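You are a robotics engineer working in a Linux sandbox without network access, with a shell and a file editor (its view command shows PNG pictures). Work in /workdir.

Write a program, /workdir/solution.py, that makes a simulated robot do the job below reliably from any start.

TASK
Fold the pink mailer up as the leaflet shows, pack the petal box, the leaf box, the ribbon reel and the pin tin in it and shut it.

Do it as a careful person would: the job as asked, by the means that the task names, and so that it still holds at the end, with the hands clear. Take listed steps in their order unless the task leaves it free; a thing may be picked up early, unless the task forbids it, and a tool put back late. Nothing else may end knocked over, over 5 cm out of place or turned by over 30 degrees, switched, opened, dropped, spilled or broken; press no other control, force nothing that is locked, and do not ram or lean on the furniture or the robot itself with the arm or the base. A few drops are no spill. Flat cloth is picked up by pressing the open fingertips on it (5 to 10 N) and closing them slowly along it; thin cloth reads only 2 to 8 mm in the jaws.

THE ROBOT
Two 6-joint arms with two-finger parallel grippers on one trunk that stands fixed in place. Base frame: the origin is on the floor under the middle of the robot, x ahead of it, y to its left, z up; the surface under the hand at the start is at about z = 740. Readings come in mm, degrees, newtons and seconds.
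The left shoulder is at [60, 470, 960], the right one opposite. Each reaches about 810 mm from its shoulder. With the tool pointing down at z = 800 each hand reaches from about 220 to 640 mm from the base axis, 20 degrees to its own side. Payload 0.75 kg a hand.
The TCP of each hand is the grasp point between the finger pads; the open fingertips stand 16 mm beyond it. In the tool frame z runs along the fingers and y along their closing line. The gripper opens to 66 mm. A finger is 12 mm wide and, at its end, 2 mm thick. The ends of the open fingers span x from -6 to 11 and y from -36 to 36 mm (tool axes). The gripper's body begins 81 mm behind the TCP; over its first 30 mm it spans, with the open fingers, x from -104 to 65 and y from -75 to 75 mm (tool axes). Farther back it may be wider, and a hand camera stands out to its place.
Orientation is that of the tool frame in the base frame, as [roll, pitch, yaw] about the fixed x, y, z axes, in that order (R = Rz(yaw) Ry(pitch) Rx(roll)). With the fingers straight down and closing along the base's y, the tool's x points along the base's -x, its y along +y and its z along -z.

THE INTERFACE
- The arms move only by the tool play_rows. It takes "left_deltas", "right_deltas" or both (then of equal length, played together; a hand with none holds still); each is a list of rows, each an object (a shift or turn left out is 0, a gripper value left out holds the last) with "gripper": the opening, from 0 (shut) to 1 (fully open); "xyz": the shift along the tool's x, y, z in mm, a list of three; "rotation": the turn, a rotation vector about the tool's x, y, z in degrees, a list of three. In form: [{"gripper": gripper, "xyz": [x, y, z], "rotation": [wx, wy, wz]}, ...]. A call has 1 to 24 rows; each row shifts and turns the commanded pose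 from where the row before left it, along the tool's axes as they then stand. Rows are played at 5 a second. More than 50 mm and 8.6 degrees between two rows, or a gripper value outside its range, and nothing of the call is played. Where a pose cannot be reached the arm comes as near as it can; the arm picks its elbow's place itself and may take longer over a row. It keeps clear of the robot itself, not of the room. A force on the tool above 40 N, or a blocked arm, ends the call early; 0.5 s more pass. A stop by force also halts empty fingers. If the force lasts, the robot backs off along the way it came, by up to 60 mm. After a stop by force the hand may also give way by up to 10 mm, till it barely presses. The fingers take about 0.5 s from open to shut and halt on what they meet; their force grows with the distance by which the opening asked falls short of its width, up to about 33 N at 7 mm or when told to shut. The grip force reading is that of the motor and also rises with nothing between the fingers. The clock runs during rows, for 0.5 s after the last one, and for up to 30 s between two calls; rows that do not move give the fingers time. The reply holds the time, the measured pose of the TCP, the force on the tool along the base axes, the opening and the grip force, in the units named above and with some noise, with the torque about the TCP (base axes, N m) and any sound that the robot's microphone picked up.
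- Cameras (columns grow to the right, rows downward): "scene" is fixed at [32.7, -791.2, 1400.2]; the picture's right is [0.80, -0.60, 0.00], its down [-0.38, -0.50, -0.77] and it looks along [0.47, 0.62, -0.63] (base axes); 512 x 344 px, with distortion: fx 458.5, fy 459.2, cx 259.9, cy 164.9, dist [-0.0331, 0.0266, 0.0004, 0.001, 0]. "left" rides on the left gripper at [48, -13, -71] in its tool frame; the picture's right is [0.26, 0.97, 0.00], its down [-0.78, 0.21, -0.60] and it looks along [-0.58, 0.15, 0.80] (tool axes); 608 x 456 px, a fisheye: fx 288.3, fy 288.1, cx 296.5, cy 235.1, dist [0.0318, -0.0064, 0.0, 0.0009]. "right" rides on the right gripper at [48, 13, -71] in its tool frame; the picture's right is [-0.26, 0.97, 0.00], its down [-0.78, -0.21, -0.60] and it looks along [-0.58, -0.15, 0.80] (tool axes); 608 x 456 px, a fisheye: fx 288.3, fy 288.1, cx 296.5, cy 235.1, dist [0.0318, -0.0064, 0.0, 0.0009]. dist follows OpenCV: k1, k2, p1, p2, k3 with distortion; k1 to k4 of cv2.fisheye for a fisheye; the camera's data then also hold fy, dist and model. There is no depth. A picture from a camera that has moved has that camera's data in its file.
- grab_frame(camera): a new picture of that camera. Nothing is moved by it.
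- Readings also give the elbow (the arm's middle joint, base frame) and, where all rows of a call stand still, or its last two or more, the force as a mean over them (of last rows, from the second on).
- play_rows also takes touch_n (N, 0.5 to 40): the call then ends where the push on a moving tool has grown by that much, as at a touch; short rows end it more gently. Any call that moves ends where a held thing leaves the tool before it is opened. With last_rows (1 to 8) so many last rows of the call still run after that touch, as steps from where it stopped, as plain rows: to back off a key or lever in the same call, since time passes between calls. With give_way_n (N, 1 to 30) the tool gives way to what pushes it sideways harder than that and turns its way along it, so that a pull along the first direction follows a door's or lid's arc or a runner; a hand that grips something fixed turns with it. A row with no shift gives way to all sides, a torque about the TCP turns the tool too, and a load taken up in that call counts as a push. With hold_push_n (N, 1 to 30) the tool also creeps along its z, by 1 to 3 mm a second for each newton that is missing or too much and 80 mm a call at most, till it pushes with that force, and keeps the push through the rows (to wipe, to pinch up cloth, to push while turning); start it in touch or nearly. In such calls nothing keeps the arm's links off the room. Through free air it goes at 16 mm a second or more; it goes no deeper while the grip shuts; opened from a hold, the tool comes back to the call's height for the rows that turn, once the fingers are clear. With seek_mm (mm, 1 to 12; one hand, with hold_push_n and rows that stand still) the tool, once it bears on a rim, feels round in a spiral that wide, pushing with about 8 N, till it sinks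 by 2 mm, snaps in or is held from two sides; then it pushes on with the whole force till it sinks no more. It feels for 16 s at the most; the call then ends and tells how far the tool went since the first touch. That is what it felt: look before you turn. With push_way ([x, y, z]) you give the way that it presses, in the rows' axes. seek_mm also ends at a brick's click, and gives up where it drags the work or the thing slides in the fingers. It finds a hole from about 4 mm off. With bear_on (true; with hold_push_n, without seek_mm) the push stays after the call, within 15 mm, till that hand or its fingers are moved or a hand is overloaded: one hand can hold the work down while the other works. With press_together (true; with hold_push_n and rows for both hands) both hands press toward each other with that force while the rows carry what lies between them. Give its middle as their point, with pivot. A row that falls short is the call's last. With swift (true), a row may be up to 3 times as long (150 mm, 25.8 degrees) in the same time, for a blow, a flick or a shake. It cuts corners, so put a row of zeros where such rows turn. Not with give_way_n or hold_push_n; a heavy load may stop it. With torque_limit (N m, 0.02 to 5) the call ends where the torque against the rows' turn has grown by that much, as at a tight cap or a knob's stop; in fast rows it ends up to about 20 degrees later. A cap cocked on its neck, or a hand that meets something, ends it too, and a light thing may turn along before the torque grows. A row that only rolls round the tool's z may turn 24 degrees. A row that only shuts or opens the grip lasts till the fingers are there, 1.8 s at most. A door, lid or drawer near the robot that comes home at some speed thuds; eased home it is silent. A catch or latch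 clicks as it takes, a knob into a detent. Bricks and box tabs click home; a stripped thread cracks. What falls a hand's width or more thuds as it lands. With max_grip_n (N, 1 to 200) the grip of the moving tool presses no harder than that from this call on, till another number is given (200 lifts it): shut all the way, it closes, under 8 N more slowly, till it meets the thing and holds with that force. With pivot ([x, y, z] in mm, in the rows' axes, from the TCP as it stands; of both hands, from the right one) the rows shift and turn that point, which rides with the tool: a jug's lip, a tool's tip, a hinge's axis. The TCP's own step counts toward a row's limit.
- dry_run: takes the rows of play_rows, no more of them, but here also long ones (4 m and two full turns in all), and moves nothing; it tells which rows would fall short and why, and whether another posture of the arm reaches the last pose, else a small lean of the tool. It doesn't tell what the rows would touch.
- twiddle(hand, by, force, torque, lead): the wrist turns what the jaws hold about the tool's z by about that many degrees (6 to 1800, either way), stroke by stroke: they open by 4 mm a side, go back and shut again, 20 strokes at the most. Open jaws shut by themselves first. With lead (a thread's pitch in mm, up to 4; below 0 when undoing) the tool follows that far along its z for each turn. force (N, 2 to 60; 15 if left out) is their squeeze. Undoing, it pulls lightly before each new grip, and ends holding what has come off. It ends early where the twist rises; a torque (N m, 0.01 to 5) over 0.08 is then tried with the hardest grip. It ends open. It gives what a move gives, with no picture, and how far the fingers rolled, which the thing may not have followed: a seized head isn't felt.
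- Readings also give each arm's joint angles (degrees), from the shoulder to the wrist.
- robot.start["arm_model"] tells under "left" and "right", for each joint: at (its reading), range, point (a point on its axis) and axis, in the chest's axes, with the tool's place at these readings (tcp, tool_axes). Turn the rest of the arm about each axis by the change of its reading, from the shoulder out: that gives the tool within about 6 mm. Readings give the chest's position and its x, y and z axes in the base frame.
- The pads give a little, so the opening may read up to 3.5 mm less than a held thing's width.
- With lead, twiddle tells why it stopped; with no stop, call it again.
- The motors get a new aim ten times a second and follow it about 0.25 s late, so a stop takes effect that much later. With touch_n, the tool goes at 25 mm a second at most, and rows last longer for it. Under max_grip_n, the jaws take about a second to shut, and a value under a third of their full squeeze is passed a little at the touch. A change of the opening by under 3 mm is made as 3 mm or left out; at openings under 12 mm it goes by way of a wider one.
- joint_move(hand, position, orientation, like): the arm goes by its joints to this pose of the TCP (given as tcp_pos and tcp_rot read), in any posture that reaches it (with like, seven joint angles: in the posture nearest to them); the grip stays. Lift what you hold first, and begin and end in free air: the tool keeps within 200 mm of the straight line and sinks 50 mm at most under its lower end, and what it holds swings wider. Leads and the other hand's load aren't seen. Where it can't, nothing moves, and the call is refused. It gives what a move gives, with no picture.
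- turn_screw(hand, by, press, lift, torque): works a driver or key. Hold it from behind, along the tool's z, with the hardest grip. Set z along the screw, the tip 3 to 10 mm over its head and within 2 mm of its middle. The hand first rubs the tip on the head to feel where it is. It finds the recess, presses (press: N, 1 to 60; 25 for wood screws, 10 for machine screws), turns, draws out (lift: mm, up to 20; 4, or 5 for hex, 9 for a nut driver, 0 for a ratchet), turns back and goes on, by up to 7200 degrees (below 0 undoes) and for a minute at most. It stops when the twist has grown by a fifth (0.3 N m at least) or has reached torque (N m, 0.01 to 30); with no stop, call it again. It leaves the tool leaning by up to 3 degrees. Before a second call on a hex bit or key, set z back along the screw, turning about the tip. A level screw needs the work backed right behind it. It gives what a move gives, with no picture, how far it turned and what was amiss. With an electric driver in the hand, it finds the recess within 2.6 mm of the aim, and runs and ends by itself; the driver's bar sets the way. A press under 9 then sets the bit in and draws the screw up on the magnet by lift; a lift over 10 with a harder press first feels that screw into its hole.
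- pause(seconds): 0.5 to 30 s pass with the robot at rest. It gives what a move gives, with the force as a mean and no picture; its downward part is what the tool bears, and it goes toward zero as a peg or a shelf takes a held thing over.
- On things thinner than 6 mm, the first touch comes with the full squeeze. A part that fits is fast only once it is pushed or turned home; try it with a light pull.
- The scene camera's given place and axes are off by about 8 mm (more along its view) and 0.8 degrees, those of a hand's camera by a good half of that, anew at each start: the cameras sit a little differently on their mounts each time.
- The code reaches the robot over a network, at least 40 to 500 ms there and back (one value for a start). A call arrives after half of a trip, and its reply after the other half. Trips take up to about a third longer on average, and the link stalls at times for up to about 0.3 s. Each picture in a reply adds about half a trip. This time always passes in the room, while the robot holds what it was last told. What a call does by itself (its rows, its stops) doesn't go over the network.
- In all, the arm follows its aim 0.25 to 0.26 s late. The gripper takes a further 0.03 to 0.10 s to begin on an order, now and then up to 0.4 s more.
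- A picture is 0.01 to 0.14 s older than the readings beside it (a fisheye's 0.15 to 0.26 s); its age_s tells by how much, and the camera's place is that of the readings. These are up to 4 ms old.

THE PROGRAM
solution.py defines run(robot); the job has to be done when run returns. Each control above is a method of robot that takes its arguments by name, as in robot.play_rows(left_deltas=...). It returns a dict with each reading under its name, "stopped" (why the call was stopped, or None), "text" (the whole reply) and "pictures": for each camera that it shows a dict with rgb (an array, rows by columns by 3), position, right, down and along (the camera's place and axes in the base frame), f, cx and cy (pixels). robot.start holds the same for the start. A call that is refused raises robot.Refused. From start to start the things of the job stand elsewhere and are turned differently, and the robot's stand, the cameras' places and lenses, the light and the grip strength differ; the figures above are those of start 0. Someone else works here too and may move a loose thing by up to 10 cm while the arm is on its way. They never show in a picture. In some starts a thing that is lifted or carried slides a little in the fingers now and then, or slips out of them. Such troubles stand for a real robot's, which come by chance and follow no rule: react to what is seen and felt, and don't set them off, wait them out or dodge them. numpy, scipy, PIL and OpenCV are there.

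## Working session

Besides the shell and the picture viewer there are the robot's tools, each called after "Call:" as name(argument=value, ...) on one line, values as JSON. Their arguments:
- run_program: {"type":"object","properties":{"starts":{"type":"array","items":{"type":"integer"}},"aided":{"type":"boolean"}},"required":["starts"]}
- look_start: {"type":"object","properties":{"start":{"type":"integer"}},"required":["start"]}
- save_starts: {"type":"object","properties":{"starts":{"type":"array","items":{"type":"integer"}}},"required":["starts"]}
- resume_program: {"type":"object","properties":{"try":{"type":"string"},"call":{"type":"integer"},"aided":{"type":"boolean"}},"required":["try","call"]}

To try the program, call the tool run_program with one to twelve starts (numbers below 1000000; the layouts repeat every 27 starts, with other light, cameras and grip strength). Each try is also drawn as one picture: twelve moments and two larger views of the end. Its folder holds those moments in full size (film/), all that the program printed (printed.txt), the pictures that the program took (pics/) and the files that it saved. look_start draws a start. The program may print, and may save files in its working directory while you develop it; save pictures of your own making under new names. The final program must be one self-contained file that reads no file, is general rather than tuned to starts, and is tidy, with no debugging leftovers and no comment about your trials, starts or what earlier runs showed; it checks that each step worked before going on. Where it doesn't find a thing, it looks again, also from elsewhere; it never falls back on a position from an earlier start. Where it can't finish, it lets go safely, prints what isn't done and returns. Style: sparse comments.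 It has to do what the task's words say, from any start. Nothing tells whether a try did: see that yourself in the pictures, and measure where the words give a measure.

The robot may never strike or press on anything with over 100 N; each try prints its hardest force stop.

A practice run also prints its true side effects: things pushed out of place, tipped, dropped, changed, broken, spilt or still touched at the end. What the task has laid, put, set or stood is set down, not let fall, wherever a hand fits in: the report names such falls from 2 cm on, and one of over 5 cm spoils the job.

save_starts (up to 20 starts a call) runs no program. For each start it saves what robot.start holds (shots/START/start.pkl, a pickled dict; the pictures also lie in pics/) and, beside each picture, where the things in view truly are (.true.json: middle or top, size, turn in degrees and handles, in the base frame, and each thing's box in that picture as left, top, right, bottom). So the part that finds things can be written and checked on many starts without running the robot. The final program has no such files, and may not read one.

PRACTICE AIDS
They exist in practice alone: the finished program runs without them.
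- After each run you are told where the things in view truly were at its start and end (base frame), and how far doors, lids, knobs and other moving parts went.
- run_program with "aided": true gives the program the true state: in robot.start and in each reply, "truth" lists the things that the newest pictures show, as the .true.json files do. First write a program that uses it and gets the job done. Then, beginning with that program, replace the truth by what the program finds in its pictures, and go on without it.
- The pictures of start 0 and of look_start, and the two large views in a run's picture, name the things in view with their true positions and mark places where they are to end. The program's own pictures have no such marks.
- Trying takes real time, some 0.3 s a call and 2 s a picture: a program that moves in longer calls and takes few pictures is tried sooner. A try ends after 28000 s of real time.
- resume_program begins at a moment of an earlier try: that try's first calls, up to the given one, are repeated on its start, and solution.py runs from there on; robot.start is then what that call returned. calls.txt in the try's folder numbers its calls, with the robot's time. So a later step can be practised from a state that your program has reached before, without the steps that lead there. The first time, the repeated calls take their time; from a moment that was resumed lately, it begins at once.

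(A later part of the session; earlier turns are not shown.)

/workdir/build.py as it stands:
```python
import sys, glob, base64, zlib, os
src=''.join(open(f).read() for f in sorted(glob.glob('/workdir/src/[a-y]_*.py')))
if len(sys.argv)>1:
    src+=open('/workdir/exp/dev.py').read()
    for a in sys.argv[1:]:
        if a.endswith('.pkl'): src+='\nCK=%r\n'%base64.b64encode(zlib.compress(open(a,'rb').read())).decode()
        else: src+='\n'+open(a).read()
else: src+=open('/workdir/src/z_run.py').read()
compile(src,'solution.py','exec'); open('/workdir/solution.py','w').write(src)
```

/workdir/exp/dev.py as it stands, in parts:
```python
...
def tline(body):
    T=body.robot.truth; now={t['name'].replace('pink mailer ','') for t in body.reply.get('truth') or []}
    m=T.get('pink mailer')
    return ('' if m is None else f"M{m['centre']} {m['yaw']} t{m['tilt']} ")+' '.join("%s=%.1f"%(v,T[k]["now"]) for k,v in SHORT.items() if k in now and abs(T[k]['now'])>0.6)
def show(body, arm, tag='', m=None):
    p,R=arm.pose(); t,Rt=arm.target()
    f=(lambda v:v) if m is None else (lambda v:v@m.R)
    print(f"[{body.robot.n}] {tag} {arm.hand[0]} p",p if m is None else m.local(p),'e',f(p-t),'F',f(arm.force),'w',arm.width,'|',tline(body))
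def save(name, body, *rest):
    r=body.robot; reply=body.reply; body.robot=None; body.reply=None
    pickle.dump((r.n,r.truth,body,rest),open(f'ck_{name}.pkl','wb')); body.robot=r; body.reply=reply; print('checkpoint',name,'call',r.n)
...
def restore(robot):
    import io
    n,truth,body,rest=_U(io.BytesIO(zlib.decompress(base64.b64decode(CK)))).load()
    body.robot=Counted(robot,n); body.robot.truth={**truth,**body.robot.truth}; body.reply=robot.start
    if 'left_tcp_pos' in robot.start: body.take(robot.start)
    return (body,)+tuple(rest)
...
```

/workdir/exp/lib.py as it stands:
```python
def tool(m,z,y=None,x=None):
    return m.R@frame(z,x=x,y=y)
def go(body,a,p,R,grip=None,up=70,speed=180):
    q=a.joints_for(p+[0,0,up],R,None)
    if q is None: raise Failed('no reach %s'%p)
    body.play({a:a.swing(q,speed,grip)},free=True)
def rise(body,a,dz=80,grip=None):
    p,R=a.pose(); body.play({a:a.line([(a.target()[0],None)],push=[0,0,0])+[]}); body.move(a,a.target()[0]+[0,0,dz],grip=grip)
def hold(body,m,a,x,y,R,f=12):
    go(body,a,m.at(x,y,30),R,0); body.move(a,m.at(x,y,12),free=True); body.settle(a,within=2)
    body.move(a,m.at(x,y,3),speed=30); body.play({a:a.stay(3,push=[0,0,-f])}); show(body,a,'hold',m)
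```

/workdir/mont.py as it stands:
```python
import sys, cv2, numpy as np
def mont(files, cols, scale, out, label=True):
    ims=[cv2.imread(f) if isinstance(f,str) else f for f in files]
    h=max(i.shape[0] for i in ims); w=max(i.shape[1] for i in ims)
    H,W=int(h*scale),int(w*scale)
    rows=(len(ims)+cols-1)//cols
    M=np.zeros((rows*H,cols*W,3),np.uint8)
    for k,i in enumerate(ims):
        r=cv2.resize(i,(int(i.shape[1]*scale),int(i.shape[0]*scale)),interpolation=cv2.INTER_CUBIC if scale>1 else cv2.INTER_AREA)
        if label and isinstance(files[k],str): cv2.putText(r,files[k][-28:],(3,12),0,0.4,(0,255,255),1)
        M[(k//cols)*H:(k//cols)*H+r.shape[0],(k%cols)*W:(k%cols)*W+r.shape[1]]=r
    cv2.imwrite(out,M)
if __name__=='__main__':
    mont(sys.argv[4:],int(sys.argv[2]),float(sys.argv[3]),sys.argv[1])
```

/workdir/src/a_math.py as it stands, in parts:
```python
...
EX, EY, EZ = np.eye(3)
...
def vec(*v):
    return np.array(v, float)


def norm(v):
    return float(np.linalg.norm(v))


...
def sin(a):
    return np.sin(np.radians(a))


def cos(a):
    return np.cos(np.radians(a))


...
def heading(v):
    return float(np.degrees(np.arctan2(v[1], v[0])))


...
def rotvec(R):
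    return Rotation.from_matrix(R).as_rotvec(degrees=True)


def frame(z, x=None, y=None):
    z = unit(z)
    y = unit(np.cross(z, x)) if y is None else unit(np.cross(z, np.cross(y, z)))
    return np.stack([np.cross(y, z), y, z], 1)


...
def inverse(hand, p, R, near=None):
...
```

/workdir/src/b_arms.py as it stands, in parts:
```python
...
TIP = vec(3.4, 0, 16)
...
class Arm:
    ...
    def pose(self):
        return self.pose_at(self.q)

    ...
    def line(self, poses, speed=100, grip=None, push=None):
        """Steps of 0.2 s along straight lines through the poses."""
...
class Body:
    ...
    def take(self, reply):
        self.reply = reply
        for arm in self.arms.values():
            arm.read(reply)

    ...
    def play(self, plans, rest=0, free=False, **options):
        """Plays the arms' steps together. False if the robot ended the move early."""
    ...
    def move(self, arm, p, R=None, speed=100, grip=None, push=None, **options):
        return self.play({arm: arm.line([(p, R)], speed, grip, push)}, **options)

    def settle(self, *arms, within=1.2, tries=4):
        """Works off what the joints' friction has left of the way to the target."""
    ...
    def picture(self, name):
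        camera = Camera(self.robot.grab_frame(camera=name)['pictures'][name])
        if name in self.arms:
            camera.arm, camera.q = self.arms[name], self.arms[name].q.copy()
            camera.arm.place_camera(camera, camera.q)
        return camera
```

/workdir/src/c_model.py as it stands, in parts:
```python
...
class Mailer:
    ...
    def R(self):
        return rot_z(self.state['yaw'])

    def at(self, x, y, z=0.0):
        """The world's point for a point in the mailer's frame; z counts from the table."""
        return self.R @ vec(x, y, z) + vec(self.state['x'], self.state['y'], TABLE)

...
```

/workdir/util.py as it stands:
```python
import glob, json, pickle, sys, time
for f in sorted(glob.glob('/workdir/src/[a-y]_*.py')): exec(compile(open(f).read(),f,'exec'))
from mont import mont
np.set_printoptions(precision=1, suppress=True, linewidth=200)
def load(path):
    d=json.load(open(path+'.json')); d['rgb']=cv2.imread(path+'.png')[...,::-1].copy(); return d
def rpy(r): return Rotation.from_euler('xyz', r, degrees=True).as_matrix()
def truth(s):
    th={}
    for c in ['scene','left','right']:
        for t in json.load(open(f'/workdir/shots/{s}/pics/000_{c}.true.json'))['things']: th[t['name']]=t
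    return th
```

Call:
resume_program(try="runs/008_start17", call=36, aided=true)

```text
start 17: the program ran to its end; ended at 116 s after 27 calls; force stops 0; side effects: kit box is still touched; picture: runs/010_start17/film.png
truly, at the start (base frame, mm): pink mailer middle [313.0, 48.0, 741.0], turned -88.0 degrees; petal box middle [377.0, 341.0, 749.0], turned -130.0 degrees; pink mailer inside top [317.0, 48.0, 743.0], turned -88.0 degrees; leaf box middle [284.0, -254.0, 748.0], turned -111.0 degrees; ribbon reel middle [543.0, 245.0, 749.0], turned -92.0 degrees; pin tin middle [466.0, -199.0, 748.0], turned -123.0 degrees; pink mailer left inner wall middle [307.0, 222.0, 741.0], turned to 0.0 degrees (shut 90.0, open 0.0); pink mailer left wall top middle [308.0, 193.0, 741.0], turned to 0.0 degrees (shut 90.0, open 0.0); pink mailer left outer wall middle [309.0, 163.0, 741.0], turned to -0.0 degrees (shut 90.0, open 0.0); pink mailer left back ear middle [389.0, 160.0, 741.0], turned to 0.0 degrees (shut 90.0, open 0.0); pink mailer right wall top middle [318.0, -96.0, 741.0], turned to 0.0 degrees (shut 90.0, open 0.0); pink mailer right inner wall middle [319.0, -126.0, 741.0], turned to 0.0 degrees (shut 90.0, open 0.0); pink mailer right front ear middle [237.0, -63.0, 741.0], turned to -0.0 degrees (shut 90.0, open 0.0); pink mailer right outer wall middle [317.0, -67.0, 741.0], turned to -0.0 degrees (shut 90.0, open 0.0); pink mailer left front ear middle [230.0, 154.0, 741.0], turned to -0.0 degrees (shut 90.0, open 0.0); pink mailer left lid wing middle [471.0, 150.0, 741.0], turned to 0.0 degrees (shut 90.0, open 0.0)
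truly, at the end (base frame, mm): pink mailer middle [314.0, 48.0, 741.0], turned -88.0 degrees; petal box middle [377.0, 341.0, 749.0], turned -130.0 degrees; pink mailer inside top [318.0, 48.0, 743.0], turned -88.0 degrees; leaf box middle [284.0, -254.0, 748.0], turned -111.0 degrees; ribbon reel middle [543.0, 245.0, 749.0], turned -92.0 degrees; pin tin middle [466.0, -199.0, 748.0], turned -123.0 degrees; pink mailer right inner wall middle [320.0, -126.0, 744.0], turned to -1.5 degrees (shut 90.0, open 0.0); pink mailer left outer wall middle [310.0, 163.0, 742.0], turned to 0.0 degrees (shut 90.0, open 0.0); pink mailer right wall top middle [319.0, -97.0, 742.0], turned to 5.6 degrees (shut 90.0, open 0.0); pink mailer back wall middle [395.0, 51.0, 741.0], turned to 0.0 degrees (shut 90.0, open 0.0); pink mailer left back ear middle [390.0, 160.0, 742.0], turned to 0.0 degrees (shut 90.0, open 0.0); pink mailer left wall top middle [309.0, 193.0, 742.0], turned to -0.0 degrees (shut 90.0, open 0.0); pink mailer front wall middle [233.0, 45.0, 742.0], turned to 0.0 degrees (shut 90.0, open 0.0); pink mailer left front ear middle [230.0, 154.0, 742.0], turned to 0.0 degrees (shut 90.0, open 0.0); pink mailer right outer wall middle [318.0, -67.0, 742.0], turned to 0.0 degrees (shut 90.0, open 0.0); pink mailer left inner wall middle [308.0, 222.0, 742.0], turned to -0.0 degrees (shut 90.0, open 0.0)
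truly, parts that move: pink mailer left inner wall turns from 90 (shut) to 0 (open) degrees: 0 at the start, 0 to 0 on the way, -0 at the end; pink mailer left wall top turns from 90 (shut) to 0 (open) degrees: 0 at the start, 0 to 0 on the way, -0 at the end; pink mailer left outer wall turns from 90 (shut) to 0 (open) degrees: -0 at the start, -0 to -0 on the way, 0 at the end; pink mailer left back ear turns from 90 (shut) to 0 (open) degrees: 0 at the start, 0 to 0 on the way, 0 at the end; pink mailer right wall top turns from 90 (shut) to 0 (open) degrees: 0 at the start, 0 to 23.3 on the way, 5.6 at the end; pink mailer right inner wall turns from 90 (shut) to 0 (open) degrees: 0 at the start, -1.6 to 14.8 on the way, -1.5 at the end; pink mailer right front ear turns from 90 (shut) to 0 (open) degrees: -0 at the start, -0 to -0 on the way, 0 at the end; pink mailer right outer wall turns from 90 (shut) to 0 (open) degrees: -0 at the start, -0 to 7.2 on the way, 0 at the end
[43] hold l p [-39.4   1.9   4.3] e [0.6 1.9 1.3] F [ 0.4 -3.2 20.2] w 0.0 | M[314.0, 48.0, 741.0] -88.0 t0 
[ 46.3  16.8 113.4  17.2  38.3  26.2]
above [204.6  -0.8   5.8] th 2.1 r 116.4 F [-0.2  0.3  2.5] 30.0 t0 
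down [206.7  -3.8   1.4] th -0.0 r 118.4 F [ 6.7 -5.9 10.7] 30.4 t0 
push [198.7  -2.    2.1] th 0.3 r 110.4 F [12.5 -2.4  6.8] 31.5 t0 
1.5 [198.6  -1.9   2.2] th 0.4 r 110.3 F [10.9 -0.7 -3.6] 31.5 t0 
3 [198.7  -2.    4.4] th 1.5 r 110.4 F [10.4 -0.1 -4.3] 31.4 t0 Ro=1.3
4.5 [198.3  -1.8   7.5] th 3.1 r 110.2 F [ 9.9  0.5 -4.5] 31.5 t0 Ro=2.1 Rt=1.0 Ri=0.7
6 [198.1  -1.2   8.6] th 3.7 r 110.1 F [ 9.8  0.3 -4.3] 31.5 t0 Ro=2.1 Rt=1.5 Ri=1.3
8 [197.5  -1.4  13.8] th 6.4 r 109.9 F [10.3 -1.4 -3.8] 31.4 t0 Ro=2.1 Rt=4.3 Ri=4.2
10 [196.1  -1.3  18.2] th 8.8 r 109.1 F [10.7 -0.8 -2.6] 31.4 t0 Rt=8.6 Ri=8.9
13 [193.4  -1.3  25.8] th 13.0 r 107.9 F [ 8.7 -1.1 -1.9] 30.9 t0 Rt=13.1 Ri=13.0
16 [190.6  -1.5  33.3] th 17.2 r 107.1 F [ 7.5 -0.4 -2.6] 30.8 t0 Ro=2.5 Rt=14.9 Ri=14.5
20 [186.6  -1.6  42.1] th 22.4 r 106.4 F [ 5.6  1.1 -2.6] 30.7 t0 Ro=5.0 Rt=19.9 Ri=14.8
25 [181.8  -2.5  49.6] th 27.2 r 105.2 F [ 3.9  0.8 -2.9] 30.4 t0 Ro=7.2 Rt=23.3 Ri=14.8
30 [171.3  -7.3  58. ] th 34.2 r 100.4 F [ 0.1  0.5 -3.6] 30.0 t0 Rt=5.6 Ri=-1.6
off [219.    2.2  28.9] th 11.8 r 133.5 F [-0.4  0.   3. ] 30.0 t0 Rt=5.6 Ri=-1.6
pause [219.4   1.9  28.3] th 11.6 r 133.8 F [-1.5 -0.5  1.7] 30.0 t0 Rt=5.6 Ri=-1.5
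pause [220.6   1.3  27.3] th 11.0 r 134.8 F [-0.5 -1.3  2.1] 30.0 t0 Rt=5.6 Ri=-1.5
```

```bash
cd /workdir; cat >> exp/lib.py <<'E'
class Arc:
    """hinge point h, outward dir u (flat), up dir n; finger = trailing finger corner"""
    def __init__(s,body,a,m,h,u,tilt,w,xdir):
        s.body,s.a,s.m=body,a,m; s.h=m.at(*h); s.u=m.R@vec(*u); s.n=EZ; s.xdir=m.R@vec(*xdir); s.set(tilt,w)
    def set(s,tilt,w):
        s.R=frame(-s.u*sin(tilt)-s.n*cos(tilt),x=s.xdir); s.w=w; y=s.R[:,1]; s.off=y*np.sign(y@s.u)*w/2
    def uz(s,u,z): return s.h+s.u*u+s.n*z-s.off
    def pol(s,th,r,t=0): return s.uz(r*cos(th)+t*sin(th),r*sin(th)-t*cos(th))
    def rad(s,th): return s.u*cos(th)+s.n*sin(th)
    def sh(s,tag):
        d=s.a.pose()[0]+s.off-s.h; h=vec(d@s.u,d@s.n); print('[%d]'%s.body.robot.n,tag,h,'th %.1f r %.1f'%(heading(h),norm(h)),'F',s.a.force@s.m.R,s.a.width,tline(s.body))
    def pry(s,r,ths,f=5):
        body,a=s.body,s.a
        go(body,a,s.uz(r+5,20),s.R,s.w); print(a.q)
        body.move(a,s.uz(r+5,5),free=True); body.settle(a)
        body.move(a,s.uz(r+5,-1),speed=20); s.sh('down')
        body.move(a,s.pol(0,r,0.8),speed=20,push=-s.u*f-EZ); s.sh('push')
        for th in ths:
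            body.move(a,s.pol(th,r,0.8),speed=30,push=-s.rad(th)*f); s.sh(th)
        body.move(a,s.pol(th,r+10),speed=40,push=[0,0,0]); s.sh('off')
    def path(s,pts,speed=50,each=False):
        if each:
            for p in pts: s.body.play({s.a:s.a.line([(s.pol(*p),s.R)],speed,s.w)}); s.sh(p)
        else: s.body.play({s.a:s.a.line([(s.pol(*p),s.R) for p in pts],speed,s.w)}); s.sh(pts[-1])
E
cat > exp/e6.py <<'E'
def run(robot):
    body,m=restore(robot); L,R=body.left,body.right
    body.picture('scene')
    hold(body,m,L,-45,25,tool(m,[0.55,0,-1],x=[0,-1,0]),15)
    A=Arc(body,R,m,(35,-54.5,1.5),(0,-1,0),18,30,(-1,0,0))
    A.pry(53.2,(8,16,25,35,45)); body.picture('right')
    A.path([(30,66),(10,62)]); A.set(30,30); A.path([(8,60),(14,46)])
    A.path([(30,44),(50,43),(70,43)]); A.path([(45,43)]); 
    A.path([(70,43),(90,43)]); A.path([(80,43),(70,43),(60,43)],each=True)
    A.path([(90,43),(110,43)]); body.picture('right'); A.path([(90,43),(72,43)])
    for s in (2,20): body.take(body.robot.pause(seconds=s)); A.sh('pause')
    rise(body,R); save('front',body,m)
E
python3 build.py exp/lib.py exp/e6.py runs/008_start17/ck_cal.pkl
```

```text
(no output)
```

Call:
resume_program(try="runs/008_start17", call=36, aided=true)

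```text
start 17: the program crashed; ended at 78 s after 7 calls; force stops 0; side effects: kit box is still touched; picture: runs/011_start17/film.png
truly, at the start (base frame, mm): pink mailer middle [313.0, 48.0, 741.0], turned -88.0 degrees; petal box middle [377.0, 341.0, 749.0], turned -130.0 degrees; pink mailer inside top [317.0, 48.0, 743.0], turned -88.0 degrees; leaf box middle [284.0, -254.0, 748.0], turned -111.0 degrees; ribbon reel middle [543.0, 245.0, 749.0], turned -92.0 degrees; pin tin middle [466.0, -199.0, 748.0], turned -123.0 degrees; pink mailer left inner wall middle [307.0, 222.0, 741.0], turned to 0.0 degrees (shut 90.0, open 0.0); pink mailer left wall top middle [308.0, 193.0, 741.0], turned to 0.0 degrees (shut 90.0, open 0.0); pink mailer left outer wall middle [309.0, 163.0, 741.0], turned to -0.0 degrees (shut 90.0, open 0.0); pink mailer left back ear middle [389.0, 160.0, 741.0], turned to 0.0 degrees (shut 90.0, open 0.0); pink mailer right wall top middle [318.0, -96.0, 741.0], turned to 0.0 degrees (shut 90.0, open 0.0); pink mailer right inner wall middle [319.0, -126.0, 741.0], turned to 0.0 degrees (shut 90.0, open 0.0); pink mailer right front ear middle [237.0, -63.0, 741.0], turned to -0.0 degrees (shut 90.0, open 0.0); pink mailer right outer wall middle [317.0, -67.0, 741.0], turned to -0.0 degrees (shut 90.0, open 0.0); pink mailer left front ear middle [230.0, 154.0, 741.0], turned to -0.0 degrees (shut 90.0, open 0.0); pink mailer left lid wing middle [471.0, 150.0, 741.0], turned to 0.0 degrees (shut 90.0, open 0.0)
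truly, at the end (base frame, mm): pink mailer middle [313.0, 48.0, 741.0], turned -88.0 degrees; petal box middle [377.0, 341.0, 749.0], turned -130.0 degrees; pink mailer inside top [317.0, 48.0, 743.0], turned -88.0 degrees; leaf box middle [284.0, -254.0, 748.0], turned -111.0 degrees; ribbon reel middle [543.0, 245.0, 749.0], turned -92.0 degrees; pin tin middle [466.0, -199.0, 748.0], turned -123.0 degrees; pink mailer left outer wall middle [309.0, 163.0, 742.0], turned to 0.0 degrees (shut 90.0, open 0.0); pink mailer back wall middle [394.0, 51.0, 741.0], turned to 0.0 degrees (shut 90.0, open 0.0); pink mailer left back ear middle [389.0, 160.0, 742.0], turned to 0.0 degrees (shut 90.0, open 0.0); pink mailer left wall top middle [308.0, 193.0, 742.0], turned to -0.0 degrees (shut 90.0, open 0.0); pink mailer front wall middle [232.0, 45.0, 742.0], turned to 0.0 degrees (shut 90.0, open 0.0); pink mailer left front ear middle [230.0, 154.0, 742.0], turned to 0.0 degrees (shut 90.0, open 0.0); pink mailer left inner wall middle [307.0, 222.0, 742.0], turned to -0.0 degrees (shut 90.0, open 0.0); pink mailer left lid wing middle [471.0, 150.0, 741.0], turned to 0.0 degrees (shut 90.0, open 0.0); pink mailer lid middle [474.0, 54.0, 741.0], turned to 0.0 degrees (shut 90.0, open 0.0); pink mailer right back ear middle [396.0, -58.0, 742.0], turned to 0.0 degrees (shut 90.0, open 0.0)
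truly, parts that move: pink mailer left inner wall turns from 90 (shut) to 0 (open) degrees: 0 at the start, 0 to 0 on the way, -0 at the end; pink mailer left wall top turns from 90 (shut) to 0 (open) degrees: 0 at the start, 0 to 0 on the way, -0 at the end; pink mailer left outer wall turns from 90 (shut) to 0 (open) degrees: -0 at the start, -0 to -0 on the way, 0 at the end; pink mailer left back ear turns from 90 (shut) to 0 (open) degrees: 0 at the start, 0 to 0 on the way, 0 at the end; pink mailer right wall top turns from 90 (shut) to 0 (open) degrees: 0 at the start, 0 to 0 on the way, 0 at the end; pink mailer right inner wall turns from 90 (shut) to 0 (open) degrees: 0 at the start, 0 to 0 on the way, 0 at the end; pink mailer right front ear turns from 90 (shut) to 0 (open) degrees: -0 at the start, -0 to -0 on the way, -0 at the end; pink mailer right outer wall turns from 90 (shut) to 0 (open) degrees: -0 at the start, -0 to -0 on the way, -0 at the end
[43] hold l p [-44.7  28.2   4.5] e [0.3 3.2 1.5] F [ 1.2 -0.7 18.7] w 0.0 | M[313.0, 48.0, 741.0] -88.0 t0 
Traceback (most recent call last):
  File "solution.py", line 755, in run
    A.pry(53.2,(8,16,25,35,45)); body.picture('right')
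    ~~~~~^^^^^^^^^^^^^^^^^^^^^^
  File "solution.py", line 738, in pry
    go(body,a,s.uz(r+5,20),s.R,s.w); print(a.q)
    ~~^^^^^^^^^^^^^^^^^^^^^^^^^^^^^
  File "solution.py", line 718, in go
    if q is None: raise Failed('no reach %s'%p)
                  ^^^^^^^^^^^^^^^^^^^^^^^^^^^^^
<run_path>.Failed: no reach [217.7  10.7 766.1]
```

```bash
cd /workdir; cat > t1.py <<'E'
from util import *
m=Mailer(315,48,-88.5)
for xd in ([-1,0,0],[1,0,0]):
  for t in (18,30,45):
    R=m.R@frame([0,sin(t),-cos(t)],x=xd)
    for z in (0,90):
      p=m.at(35,-97,z); print(xd,t,z,inverse('right',p-R@TIP,R))
E
python3 t1.py
```

```text
[-1, 0, 0] 18 0 [  79.    44.    85.   -23.4   49.3 -177.4]
[-1, 0, 0] 18 90 [ 79.   34.3  83.3 -20.4  60.  177.4]
[-1, 0, 0] 30 0 [  83.8   45.3   87.   -39.8   50.8 -161.1]
[-1, 0, 0] 30 90 [  83.8   34.9   86.3  -35.    59.6 -169.3]
[-1, 0, 0] 45 0 [  89.2   49.4   87.1  -56.6   57.8 -144.4]
[-1, 0, 0] 45 90 [  89.2   37.9   88.4  -51.9   63.8 -153.8]
[1, 0, 0] 18 0 [ 79.2  45.1  82.9 -23.1  50.4   2.2]
[1, 0, 0] 18 90 [ 79.2  35.5  81.1 -20.2  61.   -2.8]
[1, 0, 0] 30 0 [ 83.9  46.3  84.9 -39.2  51.7  18.1]
[1, 0, 0] 30 90 [ 83.9  36.   84.2 -34.7  60.5  10.1]
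[1, 0, 0] 45 0 [ 89.2  50.3  85.  -55.9  58.5  34.5]
[1, 0, 0] 45 90 [ 89.2  39.   86.3 -51.5  64.5  25.3]
```

```bash
cd /workdir; sed -i 's/18,30,(-1,0,0))/18,30,(1,0,0))/' exp/e6.py; python3 build.py exp/lib.py exp/e6.py runs/008_start17/ck_cal.pkl
```

```text
(no output)
```

Call:
resume_program(try="runs/008_start17", call=36, aided=true)

```text
start 17: the program ran to its end; ended at 143 s after 37 calls; force stops 0; side effects: kit box is still touched; picture: runs/012_start17/film.png
truly, at the start (base frame, mm): pink mailer middle [313.0, 48.0, 741.0], turned -88.0 degrees; petal box middle [377.0, 341.0, 749.0], turned -130.0 degrees; pink mailer inside top [317.0, 48.0, 743.0], turned -88.0 degrees; leaf box middle [284.0, -254.0, 748.0], turned -111.0 degrees; ribbon reel middle [543.0, 245.0, 749.0], turned -92.0 degrees; pin tin middle [466.0, -199.0, 748.0], turned -123.0 degrees; pink mailer left inner wall middle [307.0, 222.0, 741.0], turned to 0.0 degrees (shut 90.0, open 0.0); pink mailer left wall top middle [308.0, 193.0, 741.0], turned to 0.0 degrees (shut 90.0, open 0.0); pink mailer left outer wall middle [309.0, 163.0, 741.0], turned to -0.0 degrees (shut 90.0, open 0.0); pink mailer left back ear middle [389.0, 160.0, 741.0], turned to 0.0 degrees (shut 90.0, open 0.0); pink mailer right wall top middle [318.0, -96.0, 741.0], turned to 0.0 degrees (shut 90.0, open 0.0); pink mailer right inner wall middle [319.0, -126.0, 741.0], turned to 0.0 degrees (shut 90.0, open 0.0); pink mailer right front ear middle [237.0, -63.0, 741.0], turned to -0.0 degrees (shut 90.0, open 0.0); pink mailer right outer wall middle [317.0, -67.0, 741.0], turned to -0.0 degrees (shut 90.0, open 0.0); pink mailer left front ear middle [230.0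, 154.0, 741.0], turned to -0.0 degrees (shut 90.0, open 0.0); pink mailer left lid wing middle [471.0, 150.0, 741.0], turned to 0.0 degrees (shut 90.0, open 0.0)
truly, at the end (base frame, mm): pink mailer middle [313.0, 48.0, 741.0], turned -88.0 degrees; petal box middle [377.0, 341.0, 749.0], turned -130.0 degrees; pink mailer inside top [317.0, 48.0, 743.0], turned -88.0 degrees; leaf box middle [284.0, -254.0, 748.0], turned -111.0 degrees; ribbon reel middle [543.0, 245.0, 749.0], turned -92.0 degrees; pin tin middle [466.0, -199.0, 748.0], turned -123.0 degrees; pink mailer left outer wall middle [309.0, 163.0, 741.0], turned to 0.0 degrees (shut 90.0, open 0.0); pink mailer back wall middle [394.0, 51.0, 741.0], turned to 0.0 degrees (shut 90.0, open 0.0); pink mailer left back ear middle [389.0, 160.0, 742.0], turned to 0.0 degrees (shut 90.0, open 0.0); pink mailer left wall top middle [308.0, 193.0, 742.0], turned to -0.0 degrees (shut 90.0, open 0.0); pink mailer front wall middle [233.0, 46.0, 742.0], turned to 0.0 degrees (shut 90.0, open 0.0); pink mailer left front ear middle [230.0, 154.0, 741.0], turned to 0.0 degrees (shut 90.0, open 0.0); pink mailer left inner wall middle [307.0, 222.0, 742.0], turned to -0.0 degrees (shut 90.0, open 0.0); pink mailer left lid wing middle [472.0, 150.0, 742.0], turned to 0.0 degrees (shut 90.0, open 0.0); pink mailer lid middle [474.0, 54.0, 741.0], turned to -0.0 degrees (shut 90.0, open 0.0); pink mailer right back ear middle [397.0, -58.0, 742.0], turned to 0.0 degrees (shut 90.0, open 0.0)
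truly, parts that move: pink mailer left inner wall turns from 90 (shut) to 0 (open) degrees: 0 at the start, 0 to 0 on the way, -0 at the end; pink mailer left wall top turns from 90 (shut) to 0 (open) degrees: 0 at the start, 0 to 0 on the way, -0 at the end; pink mailer left outer wall turns from 90 (shut) to 0 (open) degrees: -0 at the start, -0 to -0 on the way, 0 at the end; pink mailer left back ear turns from 90 (shut) to 0 (open) degrees: 0 at the start, 0 to 0 on the way, 0 at the end; pink mailer right wall top turns from 90 (shut) to 0 (open) degrees: 0 at the start, 0 to 0 on the way, 0 at the end; pink mailer right inner wall turns from 90 (shut) to 0 (open) degrees: 0 at the start, 0 to 0 on the way, 0 at the end; pink mailer right front ear turns from 90 (shut) to 0 (open) degrees: -0 at the start, -0 to -0 on the way, -0 at the end; pink mailer right outer wall turns from 90 (shut) to 0 (open) degrees: -0 at the start, -0 to -0 on the way, 0 at the end
[43] hold l p [-44.6  28.2   4.4] e [0.4 3.2 1.4] F [ 1.9 -0.2 20. ] w 0.0 | M[313.0, 48.0, 741.0] -88.0 t0 
[ 81.   35.2  81.1 -23.4  60.5  -5.3]
[50] down [58.6 64. ] th 47.5 r 86.7 F [-0.1  0.4  1.6] 30.0 M[313.0, 48.0, 741.0] -88.0 t0 
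[51] push [15.7 68.6] th 77.1 r 70.3 F [ 6.1 -2.   1.1] 30.0 M[313.0, 48.0, 741.0] -88.0 t0 
[52] 8 [13.7 76. ] th 79.8 r 77.2 F [-1.1  1.5 -3.5] 30.0 M[313.0, 48.0, 741.0] -88.0 t0 
[53] 16 [14. 83.] th 80.4 r 84.2 F [-0.4 -0.2 -3.8] 30.0 M[313.0, 48.0, 741.0] -88.0 t0 
[54] 25 [15.2 90.1] th 80.4 r 91.4 F [-0.8 -0.5 -3.2] 30.0 M[313.0, 48.0, 741.0] -88.0 t0 
[55] 35 [14.3 98.5] th 81.8 r 99.5 F [-0.9 -0.3 -4.2] 30.0 M[313.0, 48.0, 741.0] -88.0 t0 
[56] 45 [ 12.  103.7] th 83.4 r 104.4 F [-1.3  0.6 -2.7] 30.0 M[313.0, 48.0, 741.0] -88.0 t0 
[57] off [ 38.2 111.8] th 71.1 r 118.2 F [-7.4  2.6 -1.9] 30.0 M[313.0, 48.0, 741.0] -88.0 t0 
[59] (10, 62) [53.9 80.9] th 56.3 r 97.2 F [-0.8  0.7  1.8] 30.0 M[313.0, 48.0, 741.0] -88.0 t0 
[60] (14, 46) [36.1 81.4] th 66.1 r 89.0 F [ 6.  -1.1  0.3] 30.0 M[313.0, 48.0, 741.0] -88.0 t0 
[61] (70, 43) [  6.9 109.8] th 86.4 r 110.0 F [-0.8 -0.7 -3.3] 30.0 M[313.0, 48.0, 741.0] -88.0 t0 
[62] (45, 43) [22.5 99.8] th 77.3 r 102.3 F [-1.6  0.6  2.1] 30.0 M[313.0, 48.0, 741.0] -88.0 t0 
[63] (90, 43) [ -7.8 112.5] th 94.0 r 112.7 F [ 7.5 -2.   0. ] 30.0 M[313.0, 48.0, 741.0] -88.0 t0 
[64] (80, 43) [  0.7 111.8] th 89.7 r 111.8 F [-6.6  2.3 -0.8] 30.0 M[313.0, 48.0, 741.0] -88.0 t0 
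[65] (70, 43) [  7.4 111.2] th 86.2 r 111.4 F [-6.1  2.3 -1.9] 30.0 M[313.0, 48.0, 741.0] -88.0 t0 
[66] (60, 43) [ 13.7 105.7] th 82.6 r 106.6 F [-5.1  0.1 -0.9] 30.0 M[313.0, 48.0, 741.0] -88.0 t0 
[67] (110, 43) [-23.  111.3] th 101.7 r 113.6 F [ 8.  -1.7  1.1] 30.0 M[313.0, 48.0, 741.0] -88.0 t0 
[69] (72, 43) [  4.8 110.4] th 87.5 r 110.5 F [-8.3  3.1 -2.2] 30.0 M[313.0, 48.0, 741.0] -88.0 t0 
[70] pause [  5.2 110.7] th 87.3 r 110.8 F [-7.7  2.2 -1.6] 30.0 M[313.0, 48.0, 741.0] -88.0 t0 
[71] pause [  6.5 113. ] th 86.7 r 113.2 F [-2.8  2.  -1.1] 30.0 M[313.0, 48.0, 741.0] -88.0 t0 
checkpoint front call 73
```

```bash
cd /workdir; python3 mont.py v/a.png 3 1 runs/012_start17/film/{07,08,09}*.png runs/012_start17/pics/0*_right.png; sed -n 1,20p runs/012_start17/calls.txt | tr '\n' ';'
```

```text
1 1.5 s joint_move;2 3.3 s joint_move;3 3.5 s grab_frame;4 7.1 s play_rows;5 7.3 s grab_frame;6 10.4 s play_rows;7 10.7 s grab_frame;8 14.3 s play_rows;9 14.6 s grab_frame;10 18.0 s play_rows;11 18.3 s grab_frame;12 23.9 s play_rows;13 24.9 s play_rows;14 25.1 s grab_frame;15 27.8 s play_rows;16 28.0 s grab_frame;17 30.9 s play_rows;18 31.1 s grab_frame;19 34.9 s play_rows;20 38.7 s play_rows;
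```

View /workdir/v/a.png

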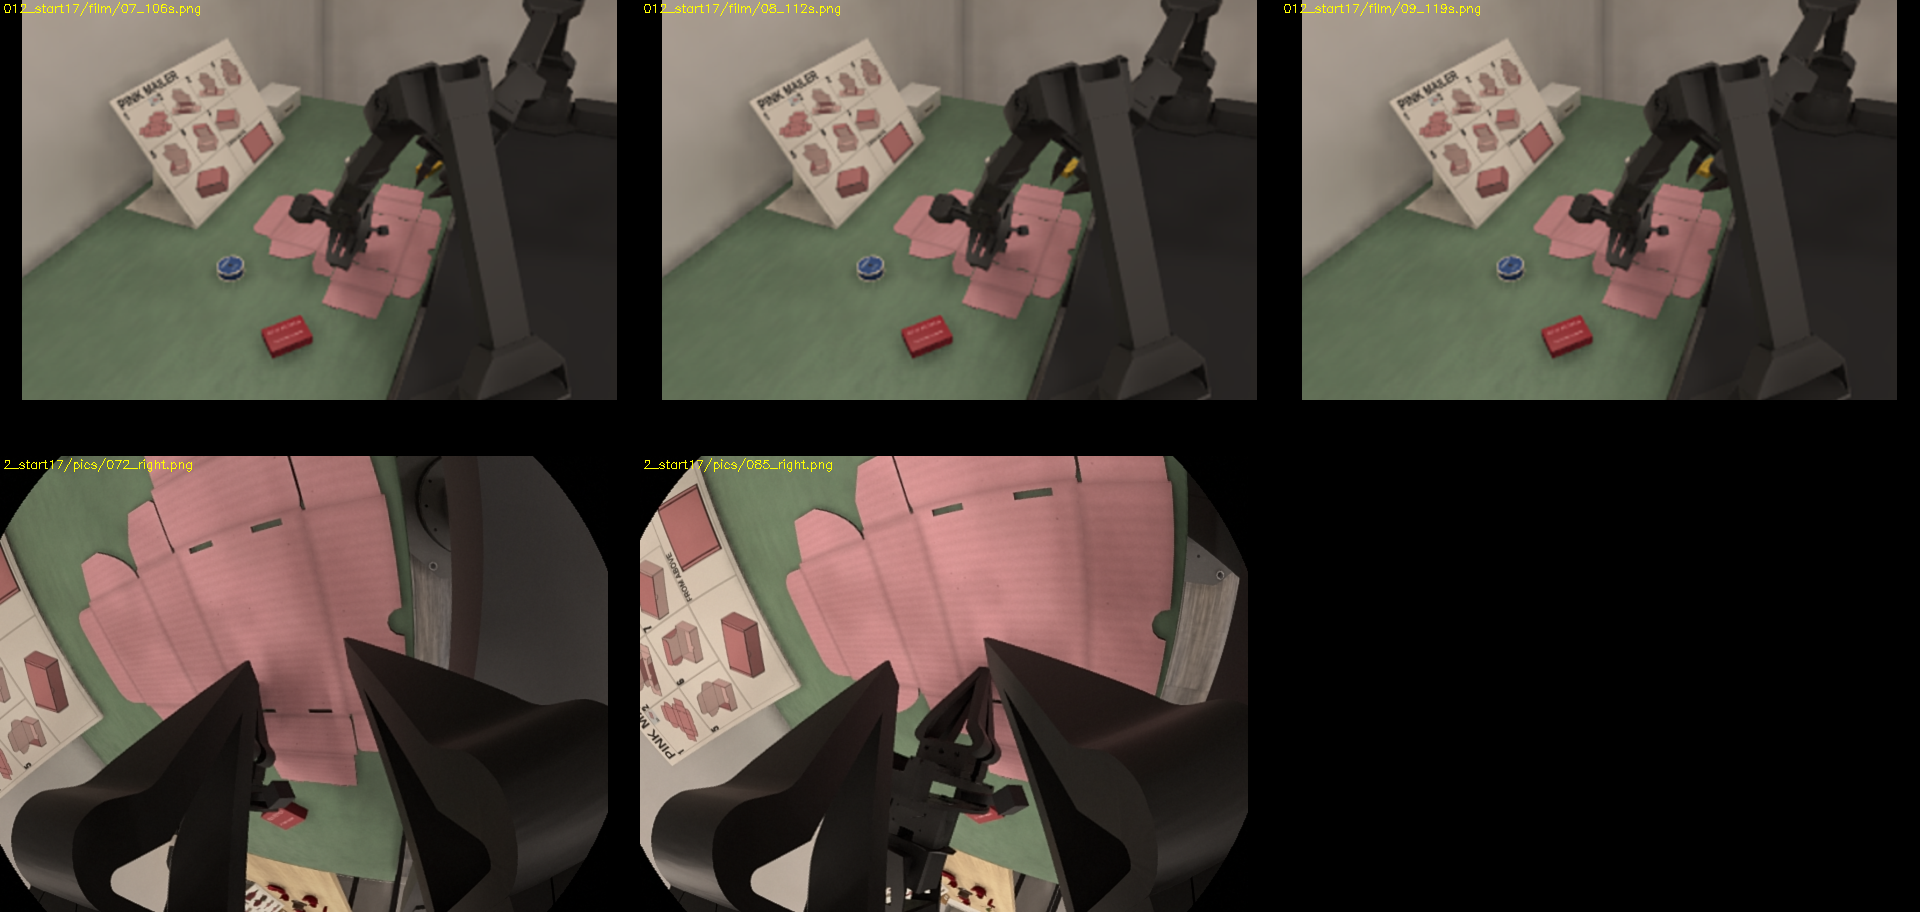

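```bash
cd /workdir; cat >> exp/lib.py <<'E'
def dry(body,a,poses):
    rows=[]; c=a.command
    for p,R in poses:
        n=(p-R@TIP,R); rows.append({'xyz':(c[1].T@(n[0]-c[0])).tolist(),'rotation':rotvec(c[1].T@n[1]).tolist()}); c=n
    return body.robot._r.dry_run(**{a.hand+'_deltas':rows})
E
cat > exp/e6.py <<'E'
def run(robot):
    body,m=restore(robot); L,R=body.left,body.right
    A=Arc(body,R,m,(35,-54.5,1.5),(0,-1,0),18,30,(1,0,0))
    go(body,R,A.uz(58,20),A.R,30); print(body.reply['text'][:300].replace('\n','|')); show(body,R,'',m)
    for x in (330,280,250,230,210):
        r=dry(body,R,[(vec(x,0,z),A.R) for z in (850,820,800,780,770,760,750,742)]); print(x,{k:v for k,v in r.items() if k!='truth'})
    body.move(R,A.uz(58,5)); print(body.reply['text'].replace('\n','|')); show(body,R,'',m); print(body.reply.keys())
E
python3 build.py exp/lib.py exp/e6.py runs/008_start17/ck_cal.pkl
```

```text
(no output)
```

Call:
resume_program(try="runs/008_start17", call=36)

```text
start 17: the program ran to its end; ended at 74 s after 7 calls; force stops 0; side effects: none; picture: runs/013_start17/film.png
truly, at the start (base frame, mm): pink mailer middle [313.0, 48.0, 741.0], turned -88.0 degrees; petal box middle [377.0, 341.0, 749.0], turned -130.0 degrees; pink mailer inside top [317.0, 48.0, 743.0], turned -88.0 degrees; leaf box middle [284.0, -254.0, 748.0], turned -111.0 degrees; ribbon reel middle [543.0, 245.0, 749.0], turned -92.0 degrees; pin tin middle [466.0, -199.0, 748.0], turned -123.0 degrees; pink mailer left inner wall middle [307.0, 222.0, 741.0], turned to 0.0 degrees (shut 90.0, open 0.0); pink mailer left wall top middle [308.0, 193.0, 741.0], turned to 0.0 degrees (shut 90.0, open 0.0); pink mailer left outer wall middle [309.0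, 163.0, 741.0], turned to -0.0 degrees (shut 90.0, open 0.0); pink mailer left back ear middle [389.0, 160.0, 741.0], turned to 0.0 degrees (shut 90.0, open 0.0); pink mailer right wall top middle [318.0, -96.0, 741.0], turned to 0.0 degrees (shut 90.0, open 0.0); pink mailer right inner wall middle [319.0, -126.0, 741.0], turned to 0.0 degrees (shut 90.0, open 0.0); pink mailer right front ear middle [237.0, -63.0, 741.0], turned to -0.0 degrees (shut 90.0, open 0.0); pink mailer right outer wall middle [317.0, -67.0, 741.0], turned to -0.0 degrees (shut 90.0, open 0.0); pink mailer left front ear middle [230.0, 154.0, 741.0], turned to -0.0 degrees (shut 90.0, open 0.0); pink mailer left lid wing middle [471.0, 150.0, 741.0], turned to 0.0 degrees (shut 90.0, open 0.0)
truly, at the end (base frame, mm): pink mailer middle [313.0, 48.0, 741.0], turned -88.0 degrees; petal box middle [377.0, 341.0, 749.0], turned -130.0 degrees; pink mailer inside top [317.0, 48.0, 743.0], turned -88.0 degrees; leaf box middle [284.0, -254.0, 748.0], turned -111.0 degrees; ribbon reel middle [543.0, 245.0, 749.0], turned -92.0 degrees; pin tin middle [466.0, -199.0, 748.0], turned -123.0 degrees; pink mailer front wall middle [232.0, 46.0, 741.0], turned to 0.0 degrees (shut 90.0, open 0.0); pink mailer right front ear middle [237.0, -63.0, 741.0], turned to -0.0 degrees (shut 90.0, open 0.0); pink mailer right outer wall middle [317.0, -67.0, 741.0], turned to -0.0 degrees (shut 90.0, open 0.0); pink mailer left front ear middle [230.0, 154.0, 741.0], turned to -0.0 degrees (shut 90.0, open 0.0); pink mailer right wall top middle [318.0, -96.0, 741.0], turned to 0.0 degrees (shut 90.0, open 0.0); pink mailer right inner wall middle [319.0, -126.0, 741.0], turned to 0.0 degrees (shut 90.0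, open 0.0); pink mailer left outer wall middle [309.0, 163.0, 741.0], turned to -0.0 degrees (shut 90.0, open 0.0); pink mailer back wall middle [394.0, 51.0, 741.0], turned to -0.0 degrees (shut 90.0, open 0.0); pink mailer right back ear middle [396.0, -58.0, 741.0], turned to 0.0 degrees (shut 90.0, open 0.0); pink mailer left wall top middle [308.0, 193.0, 741.0], turned to 0.0 degrees (shut 90.0, open 0.0)
truly, parts that move: pink mailer left inner wall turns from 90 (shut) to 0 (open) degrees: 0 at the start, 0 to 0 on the way, 0 at the end; pink mailer left wall top turns from 90 (shut) to 0 (open) degrees: 0 at the start, 0 to 0 on the way, 0 at the end; pink mailer left outer wall turns from 90 (shut) to 0 (open) degrees: -0 at the start, -0 to -0 on the way, -0 at the end; pink mailer left back ear turns from 90 (shut) to 0 (open) degrees: 0 at the start, 0 to 0 on the way, 0 at the end; pink mailer right wall top turns from 90 (shut) to 0 (open) degrees: 0 at the start, 0 to 0 on the way, 0 at the end; pink mailer right inner wall turns from 90 (shut) to 0 (open) degrees: 0 at the start, 0 to 0 on the way, 0 at the end; pink mailer right front ear turns from 90 (shut) to 0 (open) degrees: -0 at the start, -0 to -0 on the way, -0 at the end; pink mailer right outer wall turns from 90 (shut) to 0 (open) degrees: -0 at the start, -0 to -0 on the way, -0 at the end
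 30.0, 0.0] degrees about the base axes)", 'pictures': {}}
230 {'stopped': None, 'text': "right hand would fall short: row 4, 5, 6, 7, 8 (row 4: the arm would meet the robot's body; short by 19.0 mm and 0.0 degrees; no clear posture reaches the last pose from here; it does with the tool turned by [-1.0, 30.0, 0.0] degrees about the base axes)", 'right hand would fall short': "row 4, 5, 6, 7, 8 (row 4: the arm would meet the robot's body; short by 19.0 mm and 0.0 degrees; no clear posture reaches the last pose from here; it does with the tool turned by [-1.0, 30.0, 0.0] degrees about the base axes)", 'pictures': {}}
210 {'stopped': None, 'text': "right hand would fall short: row 3, 4, 5, 6, 7, 8 (row 3: the arm would meet the robot's body; short by 21.0 mm and 0.0 degrees; no clear posture reaches the last pose from here)", 'right hand would fall short': "row 3, 4, 5, 6, 7, 8 (row 3: the arm would meet the robot's body; short by 21.0 mm and 0.0 degrees; no clear posture reaches the last pose from here)", 'pictures': {}}
time_s: 74.3|left_tcp_pos: [302.1, 380.7, 957.0]|left_tcp_rot: [-179.8, 0.3, -179.8]|left_ft_force: [0.4, -0.3, 0.9]|left_moment: [0.04, 0.08, 0.03]|left_grip_width: 65.9|left_grasp_force: 0.0|left_joint angles: [20.2, -15.6, 0.0, 126.7, 0.1, 68.5, 20.3]|left_elbow: [37.7, 477.9, 1265.0]|right_tcp_pos: [207.7, 22.5, 832.9]|right_tcp_rot: [-159.4, -0.4, -82.5]|right_ft_force: [0.9, -0.1, 2.7]|right_moment: [-0.1, 0.06, -0.02]|right_grip_width: 30.0|right_grasp_force: 0.0|right_joint angles: [80.9, 36.9, 0.0, 81.8, -23.7, 57.9, -4.6]|right_elbow: [96.0, -245.0, 1163.9]|right hand out of reach, approached as far as the arm can: row 2 (row 2: the arm would meet the robot's body; short by 13.0 mm and 0.0 degrees)|right joints allow a turn about the tool's z of: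 [10.0, 0.0]|chest position: [-0.1, 0.1, 960.0]|chest axes: [[1.0, 0.0, 0.0], [0.0, 1.0, 0.0], [0.0, 0.0, 1.0]]
[38]  r p [ 33.  -99.   77.3] e [-2.  -0.8 66.2] F [0.1 0.9 2.7] w 30.0 | M[313.0, 48.0, 741.0] -88.0 t0 
dict_keys(['stopped', 'text', 'time_s', 'left_tcp_pos', 'left_tcp_rot', 'left_ft_force', 'left_moment', 'left_grip_width', 'left_grasp_force', 'left_joint angles', 'left_elbow', 'right_tcp_pos', 'right_tcp_rot', 'right_ft_force', 'right_moment', 'right_grip_width', 'right_grasp_force', 'right_joint angles', 'right_elbow', 'right hand out of reach, approached as far as the arm can', "right joints allow a turn about the tool's z of", 'chest position', 'chest axes', 'pictures'])
```

```bash
cd /workdir; head -6 runs/013_start17/printed.txt | cut -c1-330; cat > t1.py <<'E'
from util import *
S=[0,17,15,20]
ims=[]
for s in S:
    for c in ('left','right'):
        ims.append(f'shots/{s}/pics/000_{c}.png')
mont(ims,4,0.75,'v/a.png')
for s in range(27):
    t=truth(s); m=t.get('pink mailer'); print(s,m and m['centre'][:2],m and m['yaw'],end=' | ')
E
python3 t1.py
```

```text
time_s: 72.0|left_tcp_pos: [302.2, 380.7, 957.1]|left_tcp_rot: [-179.8, 0.3, -179.8]|left_ft_force: [0.7, 0.3, 0.4]|left_moment: [0.02, 0.08, 0.05]|left_grip_width: 65.9|left_grasp_force: 0.0|left_joint angles: [20.2, -15.6, 0.0, 126.7, 0.1, 68.5, 20.3]|left_elbow: [37.7, 477.9, 1265.0]|right_tcp_po
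[37]  r p [ 34.8 -98.5  96.1] e [-0.2 -0.2 -0. ] F [ 7.6 -1.5  1.7] w 30.0 | M[313.0, 48.0, 741.0] -88.0 t0 
330 {'stopped': None, 'text': 'every row is in reach', 'every row is in reach': '', 'pictures': {}}
280 {'stopped': None, 'text': "right hand would fall short: row 6, 7, 8 (row 6: the arm would meet the robot's body; short by 6.0 mm and 0.0 degrees; no clear posture reaches the last pose from here; it does with the tool turned by [-10.0, 10.0, -3.0] degrees about the base axes)", 'right hand would fall short': "row 6, 7, 8 (ro
250 {'stopped': None, 'text': "right hand would fall short: row 5, 6, 7, 8 (row 5: the arm would meet the robot's body; short by 7.0 mm and 0.0 degrees; no clear posture reaches the last pose from here; it does with the tool turned by [-1.0, 30.0, 0.0] degrees about the base axes)", 'right hand would fall short': "row 5, 6, 7, 8
230 {'stopped': None, 'text': "right hand would fall short: row 4, 5, 6, 7, 8 (row 4: the arm would meet the robot's body; short by 19.0 mm and 0.0 degrees; no clear posture reaches the last pose from here; it does with the tool turned by [-1.0, 30.0, 0.0] degrees about the base axes)", 'right hand would fall short': "row 4, 5, 
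0 [405.0, -123.0] -100.0 | 1 [311.0, 99.0] -90.0 | 2 [317.0, -47.0] -82.0 | 3 [263.0, -42.0] -91.0 | 4 [359.0, -64.0] -59.0 | 5 [351.0, -71.0] -78.0 | 6 [375.0, 146.0] -94.0 | 7 [287.0, -55.0] -89.0 | 8 [327.0, 92.0] -95.0 | 9 [364.0, 74.0] -69.0 | 10 [356.0, -130.0] -94.0 | 11 [250.0, 33.0] -108.0 | 12 [265.0, 85.0] -102.0 | 13 [370.0, 78.0] -111.0 | 14 [329.0, 92.0] -51.0 | 15 [304.0, -33.0] -86.0 | 16 [370.0, 59.0] -99.0 | 17 [313.0, 48.0] -88.0 | 18 [309.0, 120.0] -111.0 | 19 [363.0, -73.0] -99.0 | 20 [371.0, -45.0] 39.0 | 21 [318.0, -50.0] -77.0 | 22 [280.0, -1.0] -89.0 | 23 [425.0, -104.0] -122.0 | 24 [279.0, 13.0] -94.0 | 25 [355.0, -49.0] -77.0 | 26 [342.0, 70.0] -76.0 | 
```

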